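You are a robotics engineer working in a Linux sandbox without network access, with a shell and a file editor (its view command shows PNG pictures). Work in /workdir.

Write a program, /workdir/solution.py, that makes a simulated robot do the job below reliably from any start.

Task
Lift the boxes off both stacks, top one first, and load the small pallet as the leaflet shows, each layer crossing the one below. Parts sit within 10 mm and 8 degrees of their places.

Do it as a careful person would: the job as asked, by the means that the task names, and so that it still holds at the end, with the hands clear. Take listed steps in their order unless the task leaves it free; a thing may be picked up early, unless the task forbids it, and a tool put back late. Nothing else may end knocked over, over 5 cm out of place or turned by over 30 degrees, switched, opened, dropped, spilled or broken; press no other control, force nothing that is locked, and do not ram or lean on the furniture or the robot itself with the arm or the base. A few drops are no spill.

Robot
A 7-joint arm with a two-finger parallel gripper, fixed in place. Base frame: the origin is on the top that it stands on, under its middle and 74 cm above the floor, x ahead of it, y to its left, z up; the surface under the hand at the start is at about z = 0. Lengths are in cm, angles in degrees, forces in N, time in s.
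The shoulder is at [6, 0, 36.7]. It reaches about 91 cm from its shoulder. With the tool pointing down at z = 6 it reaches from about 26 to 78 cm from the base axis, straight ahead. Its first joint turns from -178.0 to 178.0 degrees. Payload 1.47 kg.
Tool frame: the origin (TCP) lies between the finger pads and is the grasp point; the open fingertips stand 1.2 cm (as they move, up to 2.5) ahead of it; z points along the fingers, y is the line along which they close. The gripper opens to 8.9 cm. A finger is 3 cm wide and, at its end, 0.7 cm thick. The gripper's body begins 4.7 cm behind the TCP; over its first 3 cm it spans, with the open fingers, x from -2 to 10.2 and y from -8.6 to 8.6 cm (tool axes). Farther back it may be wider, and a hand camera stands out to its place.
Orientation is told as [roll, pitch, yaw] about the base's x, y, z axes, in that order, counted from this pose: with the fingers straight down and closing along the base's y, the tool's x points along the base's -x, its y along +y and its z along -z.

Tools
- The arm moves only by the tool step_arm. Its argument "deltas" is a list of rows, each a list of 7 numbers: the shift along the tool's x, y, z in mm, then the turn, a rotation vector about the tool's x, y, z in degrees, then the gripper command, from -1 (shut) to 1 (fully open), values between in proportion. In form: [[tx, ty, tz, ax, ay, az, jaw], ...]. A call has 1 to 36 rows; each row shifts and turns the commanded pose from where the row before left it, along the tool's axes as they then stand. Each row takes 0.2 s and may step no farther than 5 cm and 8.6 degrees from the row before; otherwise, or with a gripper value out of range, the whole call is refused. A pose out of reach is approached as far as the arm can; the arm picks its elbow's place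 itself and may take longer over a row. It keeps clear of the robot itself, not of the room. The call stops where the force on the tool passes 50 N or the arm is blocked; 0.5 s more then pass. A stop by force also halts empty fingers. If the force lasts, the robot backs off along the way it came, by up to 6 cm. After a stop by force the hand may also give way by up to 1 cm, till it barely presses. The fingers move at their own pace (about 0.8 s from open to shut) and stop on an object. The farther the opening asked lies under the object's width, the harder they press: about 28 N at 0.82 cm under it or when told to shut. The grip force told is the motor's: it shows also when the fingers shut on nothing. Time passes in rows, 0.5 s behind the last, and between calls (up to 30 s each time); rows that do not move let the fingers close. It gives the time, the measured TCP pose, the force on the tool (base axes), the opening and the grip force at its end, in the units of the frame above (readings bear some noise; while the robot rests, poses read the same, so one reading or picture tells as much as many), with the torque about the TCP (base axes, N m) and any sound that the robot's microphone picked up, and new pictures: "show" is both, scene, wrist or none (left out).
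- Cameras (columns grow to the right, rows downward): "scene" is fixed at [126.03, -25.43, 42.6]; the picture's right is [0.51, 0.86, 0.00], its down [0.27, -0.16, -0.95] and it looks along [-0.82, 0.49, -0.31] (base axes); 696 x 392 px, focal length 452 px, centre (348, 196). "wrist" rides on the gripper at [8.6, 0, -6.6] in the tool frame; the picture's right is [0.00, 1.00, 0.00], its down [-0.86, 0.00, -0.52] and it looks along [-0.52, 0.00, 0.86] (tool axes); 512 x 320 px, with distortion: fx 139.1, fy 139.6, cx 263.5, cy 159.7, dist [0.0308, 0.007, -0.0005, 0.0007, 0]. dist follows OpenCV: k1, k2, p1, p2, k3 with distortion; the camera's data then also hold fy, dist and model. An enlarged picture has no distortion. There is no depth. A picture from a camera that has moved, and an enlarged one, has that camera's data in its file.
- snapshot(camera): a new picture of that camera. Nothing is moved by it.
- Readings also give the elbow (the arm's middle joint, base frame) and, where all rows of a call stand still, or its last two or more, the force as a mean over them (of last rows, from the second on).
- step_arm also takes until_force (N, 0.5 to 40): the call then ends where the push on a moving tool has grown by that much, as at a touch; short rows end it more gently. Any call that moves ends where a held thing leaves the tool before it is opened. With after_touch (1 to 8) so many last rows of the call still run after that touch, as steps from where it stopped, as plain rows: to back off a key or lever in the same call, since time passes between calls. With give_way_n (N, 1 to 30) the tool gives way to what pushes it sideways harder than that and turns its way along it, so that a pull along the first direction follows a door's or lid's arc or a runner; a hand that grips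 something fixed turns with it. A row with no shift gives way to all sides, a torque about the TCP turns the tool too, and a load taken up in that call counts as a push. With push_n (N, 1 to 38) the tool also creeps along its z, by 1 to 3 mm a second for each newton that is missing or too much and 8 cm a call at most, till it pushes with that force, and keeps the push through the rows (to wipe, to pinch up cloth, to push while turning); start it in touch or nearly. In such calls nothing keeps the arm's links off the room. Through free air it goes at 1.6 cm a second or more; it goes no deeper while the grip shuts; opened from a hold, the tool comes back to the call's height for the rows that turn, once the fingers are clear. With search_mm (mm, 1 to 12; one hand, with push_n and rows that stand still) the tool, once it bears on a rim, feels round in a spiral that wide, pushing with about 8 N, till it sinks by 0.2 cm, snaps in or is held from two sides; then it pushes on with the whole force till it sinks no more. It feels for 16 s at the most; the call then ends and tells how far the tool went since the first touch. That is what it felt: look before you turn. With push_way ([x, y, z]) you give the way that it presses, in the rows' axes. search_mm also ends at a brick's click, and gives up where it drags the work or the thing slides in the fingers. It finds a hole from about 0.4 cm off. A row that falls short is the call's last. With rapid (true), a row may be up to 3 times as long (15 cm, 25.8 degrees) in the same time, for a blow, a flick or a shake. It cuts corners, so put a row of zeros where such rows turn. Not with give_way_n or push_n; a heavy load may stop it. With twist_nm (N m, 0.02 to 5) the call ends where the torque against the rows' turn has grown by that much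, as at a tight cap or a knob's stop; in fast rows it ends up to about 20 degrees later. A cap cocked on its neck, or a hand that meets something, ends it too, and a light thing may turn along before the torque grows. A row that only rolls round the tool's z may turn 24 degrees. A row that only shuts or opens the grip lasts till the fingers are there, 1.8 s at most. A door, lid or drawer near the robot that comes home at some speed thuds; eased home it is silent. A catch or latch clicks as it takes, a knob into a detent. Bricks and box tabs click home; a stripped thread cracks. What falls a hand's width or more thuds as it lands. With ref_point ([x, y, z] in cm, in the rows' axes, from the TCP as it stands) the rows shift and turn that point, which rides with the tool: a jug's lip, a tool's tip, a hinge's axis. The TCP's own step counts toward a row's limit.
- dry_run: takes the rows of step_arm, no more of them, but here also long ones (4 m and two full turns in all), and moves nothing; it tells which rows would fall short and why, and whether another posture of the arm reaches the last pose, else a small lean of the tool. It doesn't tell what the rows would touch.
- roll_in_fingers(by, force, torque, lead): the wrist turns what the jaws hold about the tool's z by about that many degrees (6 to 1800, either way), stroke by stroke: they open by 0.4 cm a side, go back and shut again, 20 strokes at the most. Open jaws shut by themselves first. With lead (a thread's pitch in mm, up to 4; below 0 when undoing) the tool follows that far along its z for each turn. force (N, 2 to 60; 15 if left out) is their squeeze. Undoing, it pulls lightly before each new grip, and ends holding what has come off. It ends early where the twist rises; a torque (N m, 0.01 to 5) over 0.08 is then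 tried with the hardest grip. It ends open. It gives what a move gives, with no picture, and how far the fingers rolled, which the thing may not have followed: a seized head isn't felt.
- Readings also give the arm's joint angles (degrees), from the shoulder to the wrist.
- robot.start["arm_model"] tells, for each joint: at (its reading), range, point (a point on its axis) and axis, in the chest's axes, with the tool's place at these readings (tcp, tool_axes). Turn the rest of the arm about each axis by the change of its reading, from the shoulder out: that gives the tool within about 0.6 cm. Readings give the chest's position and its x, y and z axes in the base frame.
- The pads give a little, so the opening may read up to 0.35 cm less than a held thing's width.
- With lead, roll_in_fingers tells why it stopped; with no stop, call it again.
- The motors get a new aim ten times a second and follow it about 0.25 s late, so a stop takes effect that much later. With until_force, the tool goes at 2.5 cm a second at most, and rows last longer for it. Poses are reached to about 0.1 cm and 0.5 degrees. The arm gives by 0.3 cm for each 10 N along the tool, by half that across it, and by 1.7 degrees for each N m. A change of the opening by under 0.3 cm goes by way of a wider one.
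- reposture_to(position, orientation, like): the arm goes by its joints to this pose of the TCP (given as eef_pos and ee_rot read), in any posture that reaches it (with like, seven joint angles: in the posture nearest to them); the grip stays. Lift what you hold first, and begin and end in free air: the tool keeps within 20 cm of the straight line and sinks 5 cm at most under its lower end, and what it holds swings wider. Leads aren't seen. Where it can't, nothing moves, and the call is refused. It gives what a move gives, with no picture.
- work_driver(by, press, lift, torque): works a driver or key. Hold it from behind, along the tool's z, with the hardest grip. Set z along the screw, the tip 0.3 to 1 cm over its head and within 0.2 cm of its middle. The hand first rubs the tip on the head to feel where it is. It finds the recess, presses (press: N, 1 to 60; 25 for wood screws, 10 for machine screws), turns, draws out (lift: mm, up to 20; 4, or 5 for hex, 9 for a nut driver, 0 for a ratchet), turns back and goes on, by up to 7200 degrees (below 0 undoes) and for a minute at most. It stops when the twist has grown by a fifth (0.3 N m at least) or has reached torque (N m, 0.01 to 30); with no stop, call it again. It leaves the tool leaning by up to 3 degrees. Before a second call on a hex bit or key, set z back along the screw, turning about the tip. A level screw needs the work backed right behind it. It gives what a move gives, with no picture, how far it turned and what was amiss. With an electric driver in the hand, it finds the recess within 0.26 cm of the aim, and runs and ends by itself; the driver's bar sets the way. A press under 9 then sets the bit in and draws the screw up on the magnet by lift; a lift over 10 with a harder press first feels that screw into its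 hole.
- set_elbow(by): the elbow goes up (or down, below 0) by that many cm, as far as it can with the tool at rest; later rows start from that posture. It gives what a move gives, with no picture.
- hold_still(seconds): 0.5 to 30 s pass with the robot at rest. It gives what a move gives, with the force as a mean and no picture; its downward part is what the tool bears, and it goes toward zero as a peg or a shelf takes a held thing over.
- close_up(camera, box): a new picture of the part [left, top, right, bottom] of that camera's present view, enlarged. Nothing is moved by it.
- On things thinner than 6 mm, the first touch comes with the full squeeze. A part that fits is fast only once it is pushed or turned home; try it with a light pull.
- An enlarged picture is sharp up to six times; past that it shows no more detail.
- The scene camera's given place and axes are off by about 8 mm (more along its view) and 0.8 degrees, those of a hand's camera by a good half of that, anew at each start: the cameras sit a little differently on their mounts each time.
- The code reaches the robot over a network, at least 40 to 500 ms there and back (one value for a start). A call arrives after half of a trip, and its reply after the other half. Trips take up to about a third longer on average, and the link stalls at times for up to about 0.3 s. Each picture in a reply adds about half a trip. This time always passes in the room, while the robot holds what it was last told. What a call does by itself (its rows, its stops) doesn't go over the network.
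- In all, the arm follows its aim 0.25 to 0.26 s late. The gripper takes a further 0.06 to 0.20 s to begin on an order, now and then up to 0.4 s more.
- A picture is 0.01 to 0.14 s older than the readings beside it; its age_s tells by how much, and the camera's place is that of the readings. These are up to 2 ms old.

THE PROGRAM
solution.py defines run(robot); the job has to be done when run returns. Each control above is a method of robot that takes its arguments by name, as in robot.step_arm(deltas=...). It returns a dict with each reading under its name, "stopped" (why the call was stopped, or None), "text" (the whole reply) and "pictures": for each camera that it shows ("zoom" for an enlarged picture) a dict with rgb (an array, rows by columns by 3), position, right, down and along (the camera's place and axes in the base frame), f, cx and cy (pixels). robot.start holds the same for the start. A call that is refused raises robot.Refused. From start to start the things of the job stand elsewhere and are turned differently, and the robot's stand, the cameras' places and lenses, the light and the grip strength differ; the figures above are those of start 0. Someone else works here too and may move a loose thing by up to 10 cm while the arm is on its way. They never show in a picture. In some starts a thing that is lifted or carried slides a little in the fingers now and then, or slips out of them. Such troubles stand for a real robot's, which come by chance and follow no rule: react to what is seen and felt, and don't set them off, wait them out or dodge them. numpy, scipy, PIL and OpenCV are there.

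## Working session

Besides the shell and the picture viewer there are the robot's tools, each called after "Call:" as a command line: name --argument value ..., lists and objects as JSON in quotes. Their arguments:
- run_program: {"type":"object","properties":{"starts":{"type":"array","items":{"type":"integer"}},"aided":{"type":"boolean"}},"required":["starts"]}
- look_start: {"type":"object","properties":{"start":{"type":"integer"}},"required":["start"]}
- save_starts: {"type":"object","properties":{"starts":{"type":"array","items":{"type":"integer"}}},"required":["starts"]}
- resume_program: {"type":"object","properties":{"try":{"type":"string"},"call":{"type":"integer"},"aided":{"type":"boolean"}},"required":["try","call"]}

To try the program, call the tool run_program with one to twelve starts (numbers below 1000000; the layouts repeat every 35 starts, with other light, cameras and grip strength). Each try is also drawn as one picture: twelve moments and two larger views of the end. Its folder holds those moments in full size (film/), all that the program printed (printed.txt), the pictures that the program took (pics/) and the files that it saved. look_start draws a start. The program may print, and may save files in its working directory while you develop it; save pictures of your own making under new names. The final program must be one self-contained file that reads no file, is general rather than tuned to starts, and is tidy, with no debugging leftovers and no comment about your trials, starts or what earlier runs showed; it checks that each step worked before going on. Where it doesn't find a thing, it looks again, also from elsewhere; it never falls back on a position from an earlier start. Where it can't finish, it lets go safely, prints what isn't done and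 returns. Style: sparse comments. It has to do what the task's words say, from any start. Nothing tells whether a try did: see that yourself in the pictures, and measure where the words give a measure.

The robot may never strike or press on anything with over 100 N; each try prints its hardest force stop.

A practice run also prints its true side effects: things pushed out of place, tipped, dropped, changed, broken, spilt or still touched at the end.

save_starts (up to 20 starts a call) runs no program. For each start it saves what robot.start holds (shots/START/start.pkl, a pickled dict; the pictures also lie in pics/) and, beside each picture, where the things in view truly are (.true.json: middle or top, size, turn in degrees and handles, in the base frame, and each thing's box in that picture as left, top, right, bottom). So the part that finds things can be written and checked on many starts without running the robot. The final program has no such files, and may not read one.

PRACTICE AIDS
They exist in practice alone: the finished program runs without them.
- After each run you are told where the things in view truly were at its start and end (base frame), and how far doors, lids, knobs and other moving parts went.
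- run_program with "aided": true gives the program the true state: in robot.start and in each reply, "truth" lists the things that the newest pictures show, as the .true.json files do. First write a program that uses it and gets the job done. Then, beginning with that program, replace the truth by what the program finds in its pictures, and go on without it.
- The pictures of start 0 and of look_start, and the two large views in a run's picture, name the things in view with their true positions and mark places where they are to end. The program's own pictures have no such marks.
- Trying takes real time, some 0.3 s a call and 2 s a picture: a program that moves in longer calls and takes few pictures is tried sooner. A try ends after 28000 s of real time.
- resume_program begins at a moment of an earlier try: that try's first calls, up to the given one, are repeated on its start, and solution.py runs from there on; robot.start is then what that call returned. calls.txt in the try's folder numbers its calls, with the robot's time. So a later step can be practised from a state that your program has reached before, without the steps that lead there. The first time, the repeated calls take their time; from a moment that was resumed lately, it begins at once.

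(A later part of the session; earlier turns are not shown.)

Call:
run_program --starts '[146,151,140,142,147,148,149,150,152,153]' --aided true

```text
start 146: the program ran to its end; ended at 581 s after 313 calls; force stops 0; side effects: none; picture: runs/021_start146/film.png
truly, at the start (base frame, cm): wide flat box middle [32.6, 12.4, 16.9], turned -26.0 degrees; brown gearbox box middle [28.5, 14.6, 12.0], turned 63.0 degrees; brown gearbox box middle [36.8, 10.3, 12.0], turned 62.0 degrees; brown gearbox box middle [73.8, -3.6, 12.0], turned -71.0 degrees; brown gearbox box middle [86.8, 14.2, 12.0], turned -84.0 degrees; white coupling box middle [28.5, 14.8, 7.2], turned 63.0 degrees; white coupling box middle [36.9, 10.5, 7.2], turned 63.0 degrees; white coupling box middle [74.0, -3.8, 7.2], turned -72.0 degrees; white coupling box middle [86.7, 14.3, 7.2], turned -85.0 degrees; green filter box middle [28.4, 14.6, 2.4], turned 62.0 degrees; green filter box middle [36.9, 10.1, 2.4], turned 62.0 degrees; green filter box middle [74.0, -3.8, 2.4], turned -71.0 degrees; green filter box middle [86.8, 14.5, 2.4], turned -83.0 degrees; small pallet middle [57.0, 7.0, 1.6], turned 0.0 degrees
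truly, at the end (base frame, cm): wide flat box middle [57.0, 6.8, 5.6], turned 0.0 degrees; brown gearbox box middle [60.2, 0.2, 10.4], turned 0.0 degrees; brown gearbox box middle [54.0, 13.6, 10.4], turned 0.0 degrees; brown gearbox box middle [63.7, 10.2, 10.4], turned -90.0 degrees; brown gearbox box middle [50.3, 4.0, 10.4], turned -90.0 degrees; white coupling box middle [60.1, 13.6, 15.2], turned 1.0 degrees; white coupling box middle [54.1, 0.1, 15.2], turned 0.0 degrees; white coupling box middle [63.7, 4.0, 15.2], turned -90.0 degrees; white coupling box middle [50.1, 10.3, 15.2], turned -90.0 degrees; green filter box middle [63.6, 10.3, 20.0], turned 90.0 degrees; green filter box middle [60.3, 0.2, 20.0], turned 0.0 degrees; green filter box middle [50.3, 3.8, 20.0], turned -90.0 degrees; green filter box middle [54.0, 13.6, 20.0], turned -180.0 degrees; small pallet middle [57.0, 6.8, 1.6], turned 0.0 degrees

start 151: the program ran to its end; ended at 617 s after 379 calls; force stops 0; side effects: none; picture: runs/021_start151/film.png
truly, at the start (base frame, cm): wide flat box middle [27.8, -6.3, 16.9], turned -63.0 degrees; brown gearbox box middle [25.8, -2.1, 12.0], turned 26.0 degrees; brown gearbox box middle [29.9, -10.5, 12.0], turned 25.0 degrees; brown gearbox box middle [51.0, -44.7, 12.0], turned 17.0 degrees; brown gearbox box middle [69.7, -53.7, 12.0], turned -152.0 degrees; white coupling box middle [25.9, -1.9, 7.2], turned 27.0 degrees; white coupling box middle [30.1, -10.4, 7.2], turned 26.0 degrees; white coupling box middle [51.2, -44.5, 7.2], turned 17.0 degrees; white coupling box middle [69.8, -53.6, 7.2], turned -153.0 degrees; green filter box middle [29.8, -10.7, 2.4], turned 25.0 degrees; green filter box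 middle [51.3, -44.6, 2.4], turned 17.0 degrees; green filter box middle [70.1, -53.5, 2.4], turned -151.0 degrees; small pallet middle [38.2, -28.3, 1.6], turned -45.0 degrees; pallet load leaflet middle [74.7, -13.7, 13.3], turned -35.0 degrees
truly, at the end (base frame, cm): wide flat box middle [38.2, -28.2, 5.6], turned -45.0 degrees; brown gearbox box middle [40.9, -21.4, 10.4], turned -44.0 degrees; brown gearbox box middle [45.2, -30.9, 10.4], turned 45.0 degrees; brown gearbox box middle [35.7, -35.2, 10.4], turned -45.0 degrees; brown gearbox box middle [31.6, -25.6, 10.4], turned -135.0 degrees; white coupling box middle [31.4, -30.9, 15.2], turned -45.0 degrees; white coupling box middle [45.2, -25.6, 15.2], turned -45.0 degrees; white coupling box middle [40.9, -35.2, 15.2], turned 45.0 degrees; white coupling box middle [35.7, -21.4, 15.2], turned -135.0 degrees; green filter box middle [40.9, -21.3, 20.0], turned -45.0 degrees; green filter box middle [35.7, -35.3, 20.0], turned -45.0 degrees; green filter box middle [45.4, -30.7, 20.0], turned 45.0 degrees; green filter box middle [31.4, -25.6, 20.0], turned -134.0 degrees; small pallet middle [38.1, -28.4, 1.6], turned -45.0 degrees

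start 140: the program ran to its end; ended at 553 s after 311 calls; force stops 0; side effects: none; picture: runs/021_start140/film.png
truly, at the start (base frame, cm): wide flat box middle [27.3, 15.8, 16.9], turned 35.0 degrees; brown gearbox box middle [23.4, 13.3, 12.0], turned 124.0 degrees; brown gearbox box middle [31.2, 18.4, 12.0], turned 123.0 degrees; brown gearbox box middle [68.8, 12.8, 12.0], turned -101.0 degrees; brown gearbox box middle [82.6, 10.6, 12.0], turned -98.0 degrees; white coupling box middle [23.2, 13.3, 7.2], turned 124.0 degrees; white coupling box middle [31.1, 18.6, 7.2], turned 124.0 degrees; white coupling box middle [68.9, 12.5, 7.2], turned -101.0 degrees; white coupling box middle [82.6, 10.8, 7.2], turned -99.0 degrees; green filter box middle [23.3, 13.2, 2.4], turned 123.0 degrees; green filter box middle [31.4, 18.4, 2.4], turned 123.0 degrees; green filter box middle [68.8, 12.5, 2.4], turned -100.0 degrees; green filter box middle [82.7, 11.0, 2.4], turned -97.0 degrees; small pallet middle [52.0, 12.0, 1.6], turned 0.0 degrees; pallet load leaflet middle [70.0, 49.2, 13.3], turned -10.0 degrees
truly, at the end (base frame, cm): wide flat box middle [52.1, 11.9, 5.6], turned 0.0 degrees; brown gearbox box middle [49.3, 18.8, 10.4], turned 0.0 degrees; brown gearbox box middle [55.3, 5.3, 10.4], turned 0.0 degrees; brown gearbox box middle [45.4, 9.1, 10.4], turned -90.0 degrees; brown gearbox box middle [58.9, 15.2, 10.4], turned -90.0 degrees; white coupling box middle [48.9, 5.3, 15.2], turned 0.0 degrees; white coupling box middle [55.1, 18.8, 15.2], turned -180.0 degrees; white coupling box middle [58.8, 8.9, 15.2], turned -90.0 degrees; white coupling box middle [45.5, 14.9, 15.2], turned -90.0 degrees; green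 filter box middle [48.9, 18.7, 20.0], turned 180.0 degrees; green filter box middle [55.1, 5.3, 20.0], turned 0.0 degrees; green filter box middle [45.4, 9.1, 20.0], turned -90.0 degrees; green filter box middle [58.8, 15.2, 20.0], turned -90.0 degrees; small pallet middle [52.0, 11.9, 1.6], turned 0.0 degrees

start 142: the program ran to its end; ended at 505 s after 255 calls; force stops 1, the hardest at 50 N; side effects: none; picture: runs/021_start142/film.png
truly, at the start (base frame, cm): wide flat box middle [74.8, -15.8, 16.9], turned 178.0 degrees; brown gearbox box middle [79.5, -16.1, 12.0], turned -93.0 degrees; brown gearbox box middle [70.1, -15.6, 12.0], turned -94.0 degrees; brown gearbox box middle [32.0, -17.9, 12.0], turned 83.0 degrees; brown gearbox box middle [28.9, 0.4, 12.0], turned -7.0 degrees; white coupling box middle [79.5, -16.3, 7.2], turned -93.0 degrees; white coupling box middle [70.1, -15.8, 7.2], turned -93.0 degrees; white coupling box middle [31.9, -17.6, 7.2], turned 83.0 degrees; white coupling box middle [28.7, 0.3, 7.2], turned -7.0 degrees; green filter box middle [79.5, -16.1, 2.4], turned -94.0 degrees; green filter box middle [70.0, -15.4, 2.4], turned -95.0 degrees; green filter box middle [31.9, -17.6, 2.4], turned 83.0 degrees; green filter box middle [28.5, 0.4, 2.4], turned -6.0 degrees
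truly, at the end (base frame, cm): wide flat box middle [48.1, -11.9, 5.6], turned 180.0 degrees; brown gearbox box middle [54.8, -8.7, 10.4], turned -90.0 degrees; brown gearbox box middle [51.3, -18.7, 10.4], turned -180.0 degrees; brown gearbox box middle [41.3, -15.1, 10.4], turned 90.0 degrees; brown gearbox box middle [45.1, -5.2, 10.4], turned 0.0 degrees; white coupling box middle [41.4, -8.8, 15.2], turned -91.0 degrees; white coupling box middle [45.0, -18.7, 15.2], turned 180.0 degrees; white coupling box middle [54.8, -14.8, 15.2], turned 90.0 degrees; white coupling box middle [35.6, -0.5, 11.3], turned -6.0 degrees; green filter box middle [79.6, -16.1, 2.4], turned -94.0 degrees; green filter box middle [70.0, -15.4, 2.4], turned -95.0 degrees; green filter box middle [32.0, -17.6, 2.4], turned 83.0 degrees; green filter box middle [28.5, 0.4, 2.4], turned -6.0 degrees; small pallet middle [48.0, -11.8, 1.6], turned -180.0 degrees
Stopped: the hand has no way to get at a box. Not done: loading the white, green boxes.

start 147: the program ran to its end; ended at 248 s after 134 calls; force stops 0; side effects: none; picture: runs/021_start147/film.png
truly, at the start (base frame, cm): wide flat box middle [23.0, -16.5, 16.9], turned 39.0 degrees; brown gearbox box middle [19.3, -19.4, 12.0], turned 129.0 degrees; brown gearbox box middle [26.7, -13.6, 12.0], turned 127.0 degrees; brown gearbox box middle [40.4, 28.3, 12.0], turned 60.0 degrees; brown gearbox box middle [55.6, 35.6, 12.0], turned -62.0 degrees; white coupling box middle [19.2, -19.3, 7.2], turned 129.0 degrees; white coupling box middle [26.6, -13.4, 7.2], turned 128.0 degrees; white coupling box middle [40.4, 28.6, 7.2], turned 60.0 degrees; white coupling box middle [55.4, 35.7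, 7.2], turned -63.0 degrees; green filter box middle [19.3, -19.4, 2.4], turned 128.0 degrees; green filter box middle [26.9, -13.6, 2.4], turned 127.0 degrees; green filter box middle [40.5, 28.6, 2.4], turned 60.0 degrees; green filter box middle [55.4, 35.9, 2.4], turned -61.0 degrees
truly, at the end (base frame, cm): wide flat box middle [23.0, -16.5, 16.9], turned 39.0 degrees; brown gearbox box middle [19.3, -19.4, 12.0], turned 129.0 degrees; brown gearbox box middle [26.7, -13.6, 12.0], turned 127.0 degrees; brown gearbox box middle [40.4, 28.3, 12.0], turned 60.0 degrees; brown gearbox box middle [55.6, 35.6, 12.0], turned -62.0 degrees; white coupling box middle [19.2, -19.3, 7.2], turned 129.0 degrees; white coupling box middle [26.6, -13.4, 7.2], turned 128.0 degrees; white coupling box middle [40.4, 28.6, 7.2], turned 60.0 degrees; white coupling box middle [55.4, 35.7, 7.2], turned -63.0 degrees; green filter box middle [19.3, -19.4, 2.4], turned 128.0 degrees; green filter box middle [26.9, -13.6, 2.4], turned 127.0 degrees; green filter box middle [40.5, 28.6, 2.4], turned 60.0 degrees; green filter box middle [55.4, 35.9, 2.4], turned -61.0 degrees
Stopped: the wide box does not lie at its place. Not done: loading the wide, brown, white, green boxes.

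start 148: the program ran to its end; ended at 180 s after 107 calls; force stops 0; side effects: none; picture: runs/021_start148/film.png
truly, at the start (base frame, cm): wide flat box middle [25.7, -10.4, 16.9], turned 59.0 degrees; brown gearbox box middle [23.2, -14.3, 12.0], turned 149.0 degrees; brown gearbox box middle [28.1, -6.4, 12.0], turned 148.0 degrees; brown gearbox box middle [61.4, 11.9, 12.0], turned -46.0 degrees; brown gearbox box middle [57.7, 27.9, 12.0], turned -41.0 degrees; white coupling box middle [23.0, -14.3, 7.2], turned 149.0 degrees; white coupling box middle [28.0, -6.2, 7.2], turned 149.0 degrees; white coupling box middle [61.6, 11.8, 7.2], turned -47.0 degrees; white coupling box middle [57.5, 28.0, 7.2], turned -42.0 degrees; green filter box middle [23.2, -14.4, 2.4], turned 148.0 degrees; green filter box middle [28.3, -6.3, 2.4], turned 147.0 degrees; green filter box middle [61.6, 11.7, 2.4], turned -46.0 degrees; green filter box middle [57.4, 28.2, 2.4], turned -40.0 degrees
truly, at the end (base frame, cm): wide flat box middle [42.9, 10.6, 5.6], turned 45.0 degrees; brown gearbox box middle [23.2, -14.3, 12.0], turned 149.0 degrees; brown gearbox box middle [28.1, -6.4, 12.0], turned 148.0 degrees; brown gearbox box middle [61.4, 11.9, 12.0], turned -46.0 degrees; brown gearbox box middle [57.7, 27.9, 12.0], turned -41.0 degrees; white coupling box middle [23.0, -14.3, 7.2], turned 149.0 degrees; white coupling box middle [28.0, -6.2, 7.2], turned 149.0 degrees; white coupling box middle [61.6, 11.8, 7.2], turned -47.0 degrees; white coupling box middle [57.5, 28.0, 7.2], turned -42.0 degrees; green filter box middle [23.2, -14.4, 2.4], turned 148.0 degrees; green filter box middle [28.3, -6.3, 2.4], turned 147.0 degrees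; green filter box middle [61.6, 11.7, 2.4], turned -46.0 degrees; green filter box middle [57.4, 28.2, 2.4], turned -40.0 degrees; small pallet middle [42.5, 9.8, 1.6], turned 45.0 degrees
Stopped: the wide box does not lie at its place. Not done: loading the wide, brown, white, green boxes.

start 149: the program ran to its end; ended at 475 s after 294 calls; force stops 0; side effects: none; picture: runs/021_start149/film.png
truly, at the start (base frame, cm): wide flat box middle [34.1, -25.3, 16.9], turned 42.0 degrees; brown gearbox box middle [30.6, -28.4, 12.0], turned 132.0 degrees; brown gearbox box middle [37.6, -22.2, 12.0], turned 131.0 degrees; brown gearbox box middle [57.6, 16.0, 12.0], turned 124.0 degrees; brown gearbox box middle [66.8, 24.2, 12.0], turned -69.0 degrees; white coupling box middle [30.4, -28.3, 7.2], turned 132.0 degrees; white coupling box middle [37.5, -22.0, 7.2], turned 132.0 degrees; white coupling box middle [57.3, 16.1, 7.2], turned 123.0 degrees; white coupling box middle [66.6, 24.3, 7.2], turned -70.0 degrees; green filter box middle [30.5, -28.5, 2.4], turned 131.0 degrees; green filter box middle [37.8, -22.2, 2.4], turned 130.0 degrees; green filter box middle [57.4, 16.2, 2.4], turned 124.0 degrees; green filter box middle [66.6, 24.5, 2.4], turned -69.0 degrees; pallet load leaflet middle [39.8, 41.8, 13.3], turned 43.0 degrees; small pallet middle [42.4, 2.8, 1.6], turned 45.0 degrees
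truly, at the end (base frame, cm): wide flat box middle [42.3, 3.0, 5.6], turned 135.0 degrees; brown gearbox box middle [49.3, 0.1, 10.4], turned -135.0 degrees; brown gearbox box middle [35.6, 5.5, 10.4], turned -135.0 degrees; brown gearbox box middle [45.2, 9.7, 10.4], turned 135.0 degrees; brown gearbox box middle [39.7, -4.1, 10.4], turned -45.0 degrees; white coupling box middle [39.8, 9.7, 15.2], turned -135.0 degrees; white coupling box middle [49.4, 5.4, 15.2], turned 135.0 degrees; white coupling box middle [45.2, -4.1, 15.2], turned -135.0 degrees; green filter box middle [49.3, 0.1, 20.0], turned -135.0 degrees; green filter box middle [39.9, -4.2, 20.0], turned 135.0 degrees; green filter box middle [45.0, 9.7, 20.0], turned 135.0 degrees; green filter box middle [35.7, 5.6, 20.0], turned -135.0 degrees; small pallet middle [42.5, 2.8, 1.6], turned 45.0 degrees

start 150: the program ran to its end; ended at 475 s after 223 calls; force stops 0; side effects: none; picture: runs/021_start150/film.png
truly, at the start (base frame, cm): wide flat box middle [25.9, -16.9, 16.9], turned 14.0 degrees; brown gearbox box middle [21.3, -17.9, 12.0], turned 104.0 degrees; brown gearbox box middle [30.4, -15.8, 12.0], turned 103.0 degrees; brown gearbox box middle [50.6, 19.4, 12.0], turned 157.0 degrees; brown gearbox box middle [65.3, 25.9, 12.0], turned 147.0 degrees; white coupling box middle [21.2, -17.8, 7.2], turned 104.0 degrees; white coupling box middle [30.4, -15.6, 7.2], turned 104.0 degrees; white coupling box middle [50.3, 19.3, 7.2], turned 157.0 degrees; white coupling box middle [65.5, 25.9, 7.2], turned 146.0 degrees; green filter box middle [21.2, -18.0, 2.4], turned 103.0 degrees; green filter box middle [30.6, -15.9, 2.4], turned 102.0 degrees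; green filter box middle [50.4, 19.4, 2.4], turned 157.0 degrees; green filter box middle [65.7, 25.7, 2.4], turned 148.0 degrees
truly, at the end (base frame, cm): wide flat box middle [42.2, 3.0, 5.6], turned 45.0 degrees; brown gearbox box middle [35.6, 5.3, 10.5], turned -135.0 degrees; brown gearbox box middle [45.2, 9.7, 10.5], turned 135.0 degrees; brown gearbox box middle [40.1, -4.3, 10.5], turned 135.0 degrees; brown gearbox box middle [60.5, 19.7, 2.8], turned 139.0 degrees; white coupling box middle [21.2, -17.8, 7.2], turned 104.0 degrees; white coupling box middle [30.4, -15.6, 7.2], turned 104.0 degrees; white coupling box middle [50.2, 19.3, 7.2], turned 156.0 degrees; white coupling box middle [66.0, 26.5, 7.2], turned 143.0 degrees; green filter box middle [21.2, -18.0, 2.4], turned 103.0 degrees; green filter box middle [30.6, -15.9, 2.4], turned 102.0 degrees; green filter box middle [50.2, 19.3, 2.4], turned 157.0 degrees; green filter box middle [65.8, 25.9, 2.4], turned 148.0 degrees; small pallet middle [42.5, 2.8, 1.6], turned 45.0 degrees
Stopped: the hand has no way to get at a box. Not done: loading the brown, white, green boxes.

start 152: the program ran to its end; ended at 649 s after 321 calls; force stops 0; side effects: none; picture: runs/021_start152/film.png
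truly, at the start (base frame, cm): wide flat box middle [19.3, -22.0, 16.9], turned 18.0 degrees; brown gearbox box middle [14.9, -23.3, 12.0], turned 107.0 degrees; brown gearbox box middle [23.8, -20.7, 12.0], turned 106.0 degrees; brown gearbox box middle [53.1, 13.8, 12.0], turned 115.0 degrees; brown gearbox box middle [63.7, 31.4, 12.0], turned -36.0 degrees; white coupling box middle [14.7, -23.2, 7.2], turned 107.0 degrees; white coupling box middle [23.8, -20.4, 7.2], turned 107.0 degrees; white coupling box middle [52.9, 13.9, 7.2], turned 115.0 degrees; white coupling box middle [63.5, 31.4, 7.2], turned -37.0 degrees; green filter box middle [14.8, -23.3, 2.4], turned 106.0 degrees; green filter box middle [24.0, -20.8, 2.4], turned 106.0 degrees; green filter box middle [52.9, 14.0, 2.4], turned 115.0 degrees; green filter box middle [63.3, 31.6, 2.4], turned -35.0 degrees; pallet load leaflet middle [30.6, 39.3, 13.3], turned 64.0 degrees; small pallet middle [38.9, -0.7, 1.6], turned 45.0 degrees
truly, at the end (base frame, cm): wide flat box middle [38.6, -0.5, 5.6], turned 45.0 degrees; brown gearbox box middle [32.0, 1.7, 10.4], turned -135.0 degrees; brown gearbox box middle [46.0, -3.2, 10.4], turned 46.0 degrees; brown gearbox box middle [41.6, 6.2, 10.4], turned 135.0 degrees; brown gearbox box middle [36.3, -7.7, 10.4], turned -45.0 degrees; white coupling box middle [36.1, 6.0, 15.2], turned -135.0 degrees; white coupling box middle [31.9, -3.4, 15.2], turned 135.0 degrees; white coupling box middle [45.8, 2.1, 15.2], turned 135.0 degrees; white coupling box middle [41.8, -7.6, 15.2], turned -135.0 degrees; green filter box middle [32.0, 1.8, 20.0], turned -135.0 degrees; green filter box middle [46.1, -3.2, 20.0], turned 45.0 degrees; green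 filter box middle [41.4, 6.3, 20.0], turned 135.0 degrees; green filter box middle [36.4, -7.8, 20.0], turned -45.0 degrees; small pallet middle [39.0, -0.8, 1.6], turned 45.0 degrees

start 153: the program ran to its end; ended at 514 s after 325 calls; force stops 0; side effects: none; picture: runs/021_start153/film.png
truly, at the start (base frame, cm): wide flat box middle [29.6, -6.3, 16.9], turned 47.0 degrees; brown gearbox box middle [26.3, -9.6, 12.0], turned 136.0 degrees; brown gearbox box middle [32.9, -3.0, 12.0], turned 135.0 degrees; brown gearbox box middle [66.9, 23.6, 12.0], turned -104.0 degrees; brown gearbox box middle [76.8, 38.0, 12.0], turned 15.0 degrees; white coupling box middle [26.1, -9.6, 7.2], turned 136.0 degrees; white coupling box middle [32.7, -2.8, 7.2], turned 136.0 degrees; white coupling box middle [66.9, 23.3, 7.2], turned -104.0 degrees; white coupling box middle [76.7, 37.9, 7.2], turned 15.0 degrees; green filter box middle [26.3, -9.7, 2.4], turned 135.0 degrees; green filter box middle [33.1, -2.9, 2.4], turned 135.0 degrees; green filter box middle [66.8, 23.3, 2.4], turned -104.0 degrees; green filter box middle [76.5, 37.9, 2.4], turned 16.0 degrees; pallet load leaflet middle [31.3, 42.6, 13.3], turned 42.0 degrees
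truly, at the end (base frame, cm): wide flat box middle [42.6, 16.8, 5.6], turned 45.0 degrees; brown gearbox box middle [49.4, 14.3, 10.4], turned 45.0 degrees; brown gearbox box middle [45.1, 23.7, 10.4], turned 135.0 degrees; brown gearbox box middle [35.6, 19.6, 10.4], turned -135.0 degrees; brown gearbox box middle [39.9, 9.9, 10.4], turned -44.0 degrees; white coupling box middle [39.8, 23.7, 15.2], turned 45.0 degrees; white coupling box middle [49.2, 19.6, 15.2], turned 135.0 degrees; white coupling box middle [45.0, 10.0, 15.2], turned -135.0 degrees; white coupling box middle [35.6, 14.2, 15.2], turned -45.0 degrees; green filter box middle [35.4, 19.4, 20.0], turned -135.0 degrees; green filter box middle [44.9, 23.9, 20.0], turned 135.0 degrees; green filter box middle [49.3, 14.3, 20.0], turned -135.0 degrees; green filter box middle [39.8, 9.9, 20.0], turned -45.0 degrees; small pallet middle [42.5, 16.9, 1.6], turned 45.0 degrees
```

```bash
cd /workdir; cat tmp/mock_all.txt | tail -80; ls dev; wc -l dev/p*.py solution.py
```

```text
b.sh
bak
base0.py
base1.py
build.py
camu.py
ed.py
g.sh
kin0.py
layouts.pkl
layouts.py
mm.sh
mock.py
p1_geo.py
p2_arm.py
p3_view.py
p4_eye.py
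p5_plan.py
p6_job.py
rep.py
rep2.py
sheet.py
short.py
survey_prog.py
t_151.py
t_151b.py
t_6.py
t_cal.py
t_cart.py
t_free.py
t_hand.py
t_hand2.py
t_hand3.py
t_hand4.py
t_hand5.py
t_pal.py
t_plan.py
t_sup.py
t_tint.py
t_vis.py
t_wide.py
truthroom.py
x_cart.py
x_cart_run.py
x_common.py
x_dev.py
x_layouts.py
x_wide.py
x_wide_run.py
   285 dev/p1_geo.py
   139 dev/p2_arm.py
   209 dev/p3_view.py
   207 dev/p4_eye.py
   231 dev/p5_plan.py
   241 dev/p6_job.py
  1411 solution.py
  2723 total
```

```bash
cd /workdir; cat dev/p1_geo.py dev/p2_arm.py
```

```text
"""Loads the small pallet as its leaflet shows: the wide box, then three crossed pinwheels.

Lengths are in cm, angles in degrees, poses are 4 x 4 matrices in the base frame.
"""
import itertools

import cv2
import numpy as np
from scipy import ndimage, optimize
from scipy.spatial.transform import Rotation

CARTON = (13.0, 5.6, 4.8)
SIZES = {'pallet': (20.0, 20.0, 3.1), 'leaflet': (42.0, 30.5, 0.4), 'wide': (19.0, 19.0, 5.0),
         'brown': CARTON, 'white': CARTON, 'green': CARTON}
LID, FLANK = (12.7, 5.5, 4.7), (18.7, 4.8, 5.0)   # a carton's top and the wide box's side, less their round edges
WEIGHTS = {'brown': 3.6, 'white': 2.3, 'green': 1.0}
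LAYERS = {'brown': -1, 'white': 1, 'green': -1}   # from the bottom up, with the way that each pinwheel turns
ORDER = ['wide', *LAYERS]
GAP = 0.5                                         # between the cartons of a layer
OPEN = 8.9
FAR = 79                                          # from the shoulder; beyond it the arm has to lie low
SHOULDER = np.array([6.0, 0.0, 36.7])
DOWN = np.diag([-1.0, 1.0, -1.0, 1.0])


class Trouble(Exception):
    """A step did not work out."""


# ---------------------------------------------------------------- geometry

def shift(x=0.0, y=0.0, z=0.0):
    pose = np.eye(4)
    pose[:3, 3] = x, y, z
    return pose


def turn(axis, angle):
    i, j = {'x': (1, 2), 'y': (2, 0), 'z': (0, 1)}[axis]
    c, s = np.cos(np.radians(angle)), np.sin(np.radians(angle))
    pose = np.eye(4)
    pose[[i, i, j, j], [i, j, i, j]] = c, -s, s, c
    return pose


def nudge(six):
    """Poses from shifts and rotation vectors."""
    pose = np.tile(np.eye(4), (*six.shape[:-1], 1, 1))
    pose[..., :3, 3], pose[..., :3, :3] = six[..., :3], Rotation.from_rotvec(six[..., 3:], degrees=True).as_matrix()
    return pose


inv = np.linalg.inv


def apply(pose, points):
    return points @ np.swapaxes(pose[..., :3, :3], -1, -2) + pose[..., None, :3, 3]


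def yaw_of(pose):
    return np.degrees(np.arctan2(pose[1, 0], pose[0, 0]))


def tilt_of(pose):
    return np.degrees(np.arccos(np.clip(pose[2, 2], -1, 1)))


def bearing(point):
    return np.degrees(np.arctan2(point[1] - SHOULDER[1], point[0] - SHOULDER[0]))


def wrap(angle, period=360):
    return (angle + period / 2) % period - period / 2


def radius(points):
    return np.linalg.norm((points - SHOULDER)[..., :2], axis=-1)


def raised(pose, height):
    """The pose, lifted to that height if it lies lower."""
    return shift(z=max(0.0, height - pose[2, 3])) @ pose


def difference(a, b):
    """Shift (base axes) and rotation vector (axes of a) from poses a to poses b."""
    spin = Rotation.from_matrix(np.swapaxes(a[..., :3, :3], -1, -2) @ b[..., :3, :3])
    return b[..., :3, 3] - a[..., :3, 3], spin.as_rotvec(degrees=True)


def steps_needed(a, b, step, swing):
    way, spin = difference(a, b)
    return max(np.linalg.norm(way, axis=-1).max() / step, np.linalg.norm(spin, axis=-1).max() / swing)


def between(a, b, share):
    way, spin = difference(a, b)
    pose = a.copy()
    pose[..., :3, 3] += way * share
    pose[..., :3, :3] = a[..., :3, :3] @ Rotation.from_rotvec(spin * share, degrees=True).as_matrix()
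    return pose


def line(*stops, count=5):
    return np.array([between(a, b, share) for a, b in zip(stops, stops[1:]) for share in np.linspace(0, 1, count)])


class Block:
    def __init__(self, kind, pose, size=None, end_seen=0):
        self.kind, self.pose, self.end_seen = kind, pose, end_seen
        self.half = np.array(SIZES[kind] if size is None else size) / 2

    @property
    def centre(self):
        return self.pose[:3, 3]

    @property
    def top(self):
        return self.centre[2] + np.abs(self.pose[2, :3]) @ self.half

    def distance(self, points):
        out = np.abs((points - self.centre) @ self.pose[:3, :3]) - self.half
        return np.linalg.norm(np.maximum(out, 0), axis=-1) + np.minimum(out.max(-1), 0)

    def hides(self, eye, points):
        """Which of the points have this block between them and the eye."""
        start = (eye - self.centre) @ self.pose[:3, :3]
        rays = (points - eye) @ self.pose[:3, :3] + 1e-9
        a, b = (-self.half - start) / rays, (self.half - start) / rays
        return np.maximum(np.minimum(a, b).max(-1), 0) < np.minimum(np.maximum(a, b).min(-1), 0.99)

    def skin(self, counts=(5, 3, 2)):
        grid = itertools.product(*(np.linspace(-1, 1, n) for n in counts))
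        return np.array(list(grid)) * self.half


# ---------------------------------------------------------------- the robot's shape

STAND = [Block('plate', shift(0.2, 3.8, 5), (29.4, 35.2, 10)),
         Block('post', shift(-10, 16, 50), (8, 8, 100))]
TRUNK = Block('trunk', shift(6, 0, 27), (13, 13, 34))


def tip_ahead(opening):
    """How far the fingertips stand ahead of the TCP; they swing on 5.5 cm links."""
    return np.sqrt(5.5 ** 2 - (opening / 2 - 0.9) ** 2) - 3.0


def hand_spheres(opening):
    """Rows of x, y, z and radius in the tool frame."""
    h, t, shut = opening / 2, tip_ahead(opening), OPEN - opening
    finger = [(1.15, h + .33, t - .33, .33), (1.15, h + .33, t - 1.8, .33), (1.15, h + .33, t - 3.3, .33),
              (.55, h + .65, t - 1.4, .62), (.55, h + .65, t - 2.9, .62), (.7, h + .7, t - 4.3, .8),
              (.4, h + 2.5, t - 6.1, 1.0), (.2, 7.85 - .36 * shut, -6.5 + .42 * shut, .8)]
    fingers = [(sx * x, sy * y, z, r) for x, y, z, r in finger for sx in (-1, 1) for sy in (-1, 1)]
    body = [(0, y, -6.6, 2.2) for y in (-4.2, 0, 4.2)] + [(x, y, -10.3, 2.9) for x in (-1.1, 1.1) for y in (-3, 3)]
    camera = [(9.2, 0, -7.6, 2.4), (6, 0, -10.5, 1.5)]
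    wrist = [(0, -4.6, -14.8, 2.8), (0, 0, -15, 4.8), (0, 0, -19, 5.2), (0, 0, -23, 5), (0, 0, -27, 5)]
    return np.array(fingers + body + camera + wrist)


PADS, BEHIND_PADS, HOUSING = slice(24), slice(24, None), slice(32, None)   # parts of those rows
CAMERA = np.array([[8.6, 0, -6.6]])


class Room:
    """What the arm has to keep clear of: the things of the job, and all that stays where it is."""

    def __init__(self):
        self.things, self.fixtures = [], list(STAND)
        self.table = Block('table', np.eye(4), (400, 400, 400))
        self.bare = np.zeros((0, 3))   # where its top was seen, a point to each square cm

    def of_kind(self, kind):
        return [thing for thing in self.things if thing.kind == kind]

    def blocks(self, *but):
        return self.fixtures + [thing for thing in self.things if thing not in but]

    def beneath(self, box):
        """The boxes under this one that are still to be loaded."""
        return [thing for thing in self.things if thing.kind in ORDER[ORDER.index(box.kind) + 1:]
                and box.distance(np.append(thing.centre[:2], box.centre[2])) < 0]

    def covered(self, thing):
        above = apply(thing.pose, thing.skin((3, 3, 1)) * 0.7 + (0, 0, 2 * thing.half[2] + 1))
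        return (self.distance(above) < 0).all()

    def is_open(self, point):
        """Whether there is room on the table there for a carton and the hand."""
        return ((np.linalg.norm(self.bare - point * (1, 1, 0), axis=1) < 8).sum() > 185
                and min(block.distance(point) for block in self.blocks()) > 11)

    def skyline(self):
        return max([10.0] + [thing.top for thing in self.things])

    def distance(self, points, but=()):
        gap = points[..., 2].copy()
        for block in self.blocks(*but):
            near = np.linalg.norm(points - block.centre, axis=-1) < np.linalg.norm(block.half) + 12
            gap[near] = np.minimum(gap[near], block.distance(points[near]))
        return gap

    def clearance(self, poses, spheres, but=()):
        """The least gap for each pose of the spheres."""
        points = apply(poses, spheres[:, :3])
        return (np.minimum(self.distance(points, but), TRUNK.distance(points)) - spheres[:, 3]).min(-1)


class Kinematics:
    """The arm's model; every method works on many postures at once."""
    REACH, WRIST_OFFSET, WRIST_BEHIND = 64.88, 7.6, 24.7

    def __init__(self, start):
        model, chest = start['arm_model'], np.array([0, 0, SHOULDER[2]])
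        self.at, self.limits = np.array(model['at']), np.array(model['range'])
        self.points = np.array(model['point']) + chest
        self.axes = np.array(model['axis']) / np.linalg.norm(model['axis'], axis=1)[:, None]
        self.tool = shift(*(model['tcp'] + chest))
        self.tool[:3, :3] = Rotation.from_matrix(np.transpose(model['tool_axes'])).as_matrix()

    def forward(self, q):
        chain, points, axes = np.tile(np.eye(4), (len(q), 1, 1)), [], []
        for point, axis, angle in zip(self.points, self.axes, np.radians(q - self.at).T):
            points.append(chain[:, :3, :3] @ point + chain[:, :3, 3])
            axes.append(chain[:, :3, :3] @ axis)
            k, angle = np.cross(np.eye(3), axis), angle[:, None, None]
            chain[:, :3, :3] = chain[:, :3, :3] @ (np.eye(3) + np.sin(angle) * k + (1 - np.cos(angle)) * k @ k)
            chain[:, :3, 3] = points[-1] - chain[:, :3, :3] @ point
        return chain @ self.tool, np.stack(points, 1), np.stack(axes, 1)

    def approach(self, q, goal, rounds, like=None):
        """Least-motion steps toward the goal, as the arm itself takes them. Gives postures and misses."""
        for _ in range(rounds):
            tool, points, axes = self.forward(q)
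            way, spin = difference(tool, goal)
            error = np.hstack([way / 30, np.radians(np.einsum('nij,nj->ni', tool[:, :3, :3], spin))])
            cols = np.concatenate([np.cross(axes, tool[:, None, :3, 3] - points) / 30, axes], 2)
            rows = cols.transpose(0, 2, 1)
            drift = np.zeros_like(q) if like is None else 0.2 * np.radians(like - q)
            wanted = error[..., None] - rows @ drift[..., None]
            step = np.degrees(drift + (cols @ np.linalg.solve(rows @ cols + 3e-4 * np.eye(6), wanted))[..., 0])
            q = q + step / np.maximum(1, np.abs(step).max(1, keepdims=True) / 20)
            q = np.clip(q, self.limits[:, 0], self.limits[:, 1])
        return q, 30 * np.linalg.norm(error, axis=1)

    def solve(self, goals, seeds):
        q, _ = self.approach(seeds, goals, 30, like=seeds)
        return self.approach(q, goals, 12)

    def follow(self, q, stops):
        """Postures along straight moves through stops (candidates x stops x 4 x 4), and the worst miss."""
        trail, worst, here = [q], np.zeros(len(q)), self.forward(q)[0]
        for stop in np.swapaxes(stops, 0, 1):
            count = int(steps_needed(here, stop, 3, 8)) + 1
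            for i in range(count):
                q, miss = self.approach(q, between(here, stop, (i + 1) / count), 4)
                trail.append(q)
                worst = np.maximum(worst, miss)
            here = stop
        return np.stack(trail, 1), worst

    def spare_reach(self, goals):
        """By how much the outstretched arm would overshoot these poses."""
        local = apply(inv(goals), SHOULDER[None])[..., 0, :]
        across = np.hypot(local[..., 0], local[..., 1]) - self.WRIST_OFFSET
        return self.REACH - np.hypot(across, local[..., 2] + self.WRIST_BEHIND)

    def ease(self, trail, room, spheres=None, but=()):
        """The least room, in cm, that the links have along each trail; 5 degrees from a stop count as 1."""
        q = trail.reshape(-1, 7)
        tool, points, axes = self.forward(q)
        elbow, wrist = points[:, 3], points[:, 4]
        upper = np.stack([SHOULDER + (elbow - SHOULDER) * s for s in (0.35, 0.7, 1)], 1)
        fore = np.stack([wrist - axes[:, 4] * back for back in (0, 7, 14, 21, 28)], 1)
        bulge = fore[:, :3] - 4.5 * axes[:, None, 5]
        hand = hand_spheres(OPEN)[HOUSING][:9]
        hand_points = apply(tool, hand[:, :3])
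        to_links = np.linalg.norm(hand_points[:, :, None] - np.hstack([upper, fore[:, 1:]])[:, None], axis=-1)
        gaps = [room.distance(upper).min(1) - 7, room.distance(fore).min(1) - 4.8, room.distance(bulge).min(1) - 4,
                TRUNK.distance(fore[:, :3]).min(1) - 5, (to_links.min(2) - hand[:, 3]).min(1) - 5.5,
                np.minimum(q - self.limits[:, 0], self.limits[:, 1] - q).min(1) / 5 - 1]
        if spheres is not None:
            gaps.append(room.clearance(tool, spheres, but))
        return np.min(gaps, axis=0).reshape(trail.shape[:2]).min(1)


# ---------------------------------------------------------------- moving

class Arm:
    def __init__(self, robot, room):
        self.robot, self.room = robot, room
        self.model = Kinematics(robot.start)
        self.reading = robot.start
        self.aim, self.jaw = self.pose, OPEN

    @property
    def pose(self):
        pose = shift(*self.reading['eef_pos'])
        pose[:3, :3] = Rotation.from_euler('xyz', self.reading['ee_rot'], degrees=True).as_matrix()
        return pose @ DOWN

    @property
    def joints(self):
        return np.array([self.reading['joint angles']], float)

    @property
    def opening(self):
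        return self.reading['opening']

    def rows(self, poses, jaws):
        rows = []
        for here, there, jaw in zip([self.aim] + poses, poses, jaws):
            way, spin = difference(here, there)
            rows.append([float(v) for v in (*(10 * way @ here[:3, :3]), *spin, 2 * jaw / OPEN - 1)])
        return rows

    def play(self, poses, jaws=None, **options):
        """One row for each pose. Tells whether all of them ran."""
        jaws = [self.jaw] * len(poses) if jaws is None else jaws
        for i in range(0, len(poses), 36):
            part, openings = poses[i:i + 36], jaws[i:i + 36]
            self.reading = self.robot.step_arm(deltas=self.rows(part, openings), **options)
            self.aim, self.jaw = part[-1], openings[-1]
            if self.reading['stopped'] or steps_needed(self.pose, self.aim, 1, 3) > 1:
                self.aim = self.pose
                return False
        return True

    def spaced(self, stops, step):
        """Poses through the stops, at most a step apart, that start and end gently."""
        stops = [self.aim, *stops]
        marks = np.cumsum([0] + [steps_needed(a, b, step, min(7, 3 * step)) + 1e-6 for a, b in zip(stops, stops[1:])])
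        poses = []
        for a, b, begin, end in zip(stops, stops[1:], marks, marks[1:]):
            ticks = [begin]
            while ticks[-1] < end:
                ticks.append(ticks[-1] + min(1, 0.35 + 0.5 * min(ticks[-1], marks[-1] - ticks[-1])))
            poses += [between(a, b, (tick - begin) / (ticks[-1] - begin)) for tick in ticks[1:]]
        return poses

    def move(self, *stops, step=3.5, **options):
        return self.play(self.spaced(stops, step), **options)

    def go(self, *stops, **options):
        if not self.move(*stops, **options):
            raise Trouble(f"a move ended short ({self.reading['stopped'] or 'out of reach'})")

    def settle(self, goal):
        """Takes out what is left between the goal and the measured pose."""
        if 1 < steps_needed(self.pose, goal, 0.12, 0.5) < 6:
            self.play([goal @ inv(self.pose) @ self.aim] * 2)

    def grip(self, opening):
        self.play([self.aim], [opening])

    def holds(self, width):
        return self.jaw == 0 and width - 0.6 < self.opening < width + 2.2

    def at_height(self, pose, height):
        """The pose lifted to that height, and drawn in or out as far as the arm's reach asks."""
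        pose, outward = raised(pose, height), turn('z', bearing(pose[:3, 3]))[:3, 0]
        for _ in range(15):
            spare = self.model.spare_reach(pose)
            pose = shift(*(outward * (int(spare > 44) - int(spare < 1)))) @ pose
        return pose

    def rise(self, height):
        if self.aim[2, 3] < height - 0.5:
            self.go(self.at_height(self.aim, height))

    def seeds(self, goal, sideways=False):
        """First guesses of the posture, elbow up."""
        heading = bearing(apply(goal, np.array([[0, 0, -self.model.WRIST_BEHIND]]))[0])
        wrists = itertools.product((-100, 0, 100), (-90, 90)) if sideways else [(0, wrap(heading - yaw_of(goal)))]
        return np.array([[heading - j3 / 2, 15, j3, 105, j5, 70, j7] for j5, j7 in wrists for j3 in (0, -50, 50)])

    def options(self, routes, sideways=False):
        """Ways for the arm to follow the routes: which route each is for, and its trail of postures."""
        seeds = [self.seeds(route[0], sideways) for route in routes]
        which = np.repeat(np.arange(len(routes)), len(seeds[0]))
        routes = np.array(routes)[which]
        q, miss = self.model.solve(routes[:, 0], np.vstack(seeds))
        fits = miss < 0.1
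        if not fits.any():
            return which[:0], np.zeros((0, 1, 7))
        trail, miss = self.model.follow(q[fits], routes[fits])
        return which[fits][miss < 0.15], trail[miss < 0.15]

    def way_is_clear(self, *postures):
        """Out of a tight spot, and into one, the gaps may be as small as they are there."""
        trail = np.vstack([np.linspace(a, b, 20) for a, b in zip(postures, postures[1:])])
        gaps = self.model.ease(trail[:, None], self.room, hand_spheres(OPEN)[BEHIND_PADS])
        gone = np.cumsum(np.abs(np.diff(trail, axis=0, prepend=trail[:1])).max(1))
        return (gaps > np.minimum(1, np.minimum(gaps[0] + gone / 20, gaps[-1] + (gone[-1] - gone) / 20) - 0.5)).all()

    def swing(self, q, depth=2):
        """Goes by the joints to that posture, if need be in stages. Tells whether the arm got there."""
        goal = self.model.forward(q[None])[0][0]
        angles = Rotation.from_matrix((goal @ DOWN)[:3, :3]).as_euler('xyz', degrees=True)
        try:
            self.reading = self.robot.reposture_to(position=goal[:3, 3].tolist(), orientation=angles.tolist(),
                                                   like=q.tolist())
        except self.robot.Refused:
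            return depth > 0 and self.swing((self.joints[0] + q) / 2, depth - 1) and self.swing(q, depth - 1)
        self.aim = self.pose if self.reading['stopped'] else goal
        if self.reading['stopped']:
            raise Trouble(f"a change of posture ended short ({self.reading['stopped']})")
        return True

    def travel(self, q):
        """Takes the empty hand over everything to that posture. Tells whether there was a clear way."""
        goal = self.model.forward(q[None])[0]
        for detour, extra in itertools.product((False, True), (4, 10, 18, 26)):
            height = self.room.skyline() + extra
            here = self.model.approach(self.joints, self.at_height(self.aim, height)[None], 15)[0][0]
            there = self.model.approach(q[None], self.at_height(goal[0], height)[None], 15)[0][0]
            stages = [np.array([(here[0] + there[0]) / 2, -5, 0, 85, 0, 60, here[6] / 2 + there[6] / 2])] * detour + [there]
            if not self.way_is_clear(self.joints[0], here, *stages, q):
                continue
            self.rise(height)
            if all(self.swing(stage) for stage in stages):
                return steps_needed(self.aim, goal[0], 0.3, 1) < 1 or self.move(goal[0])
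        return False
```

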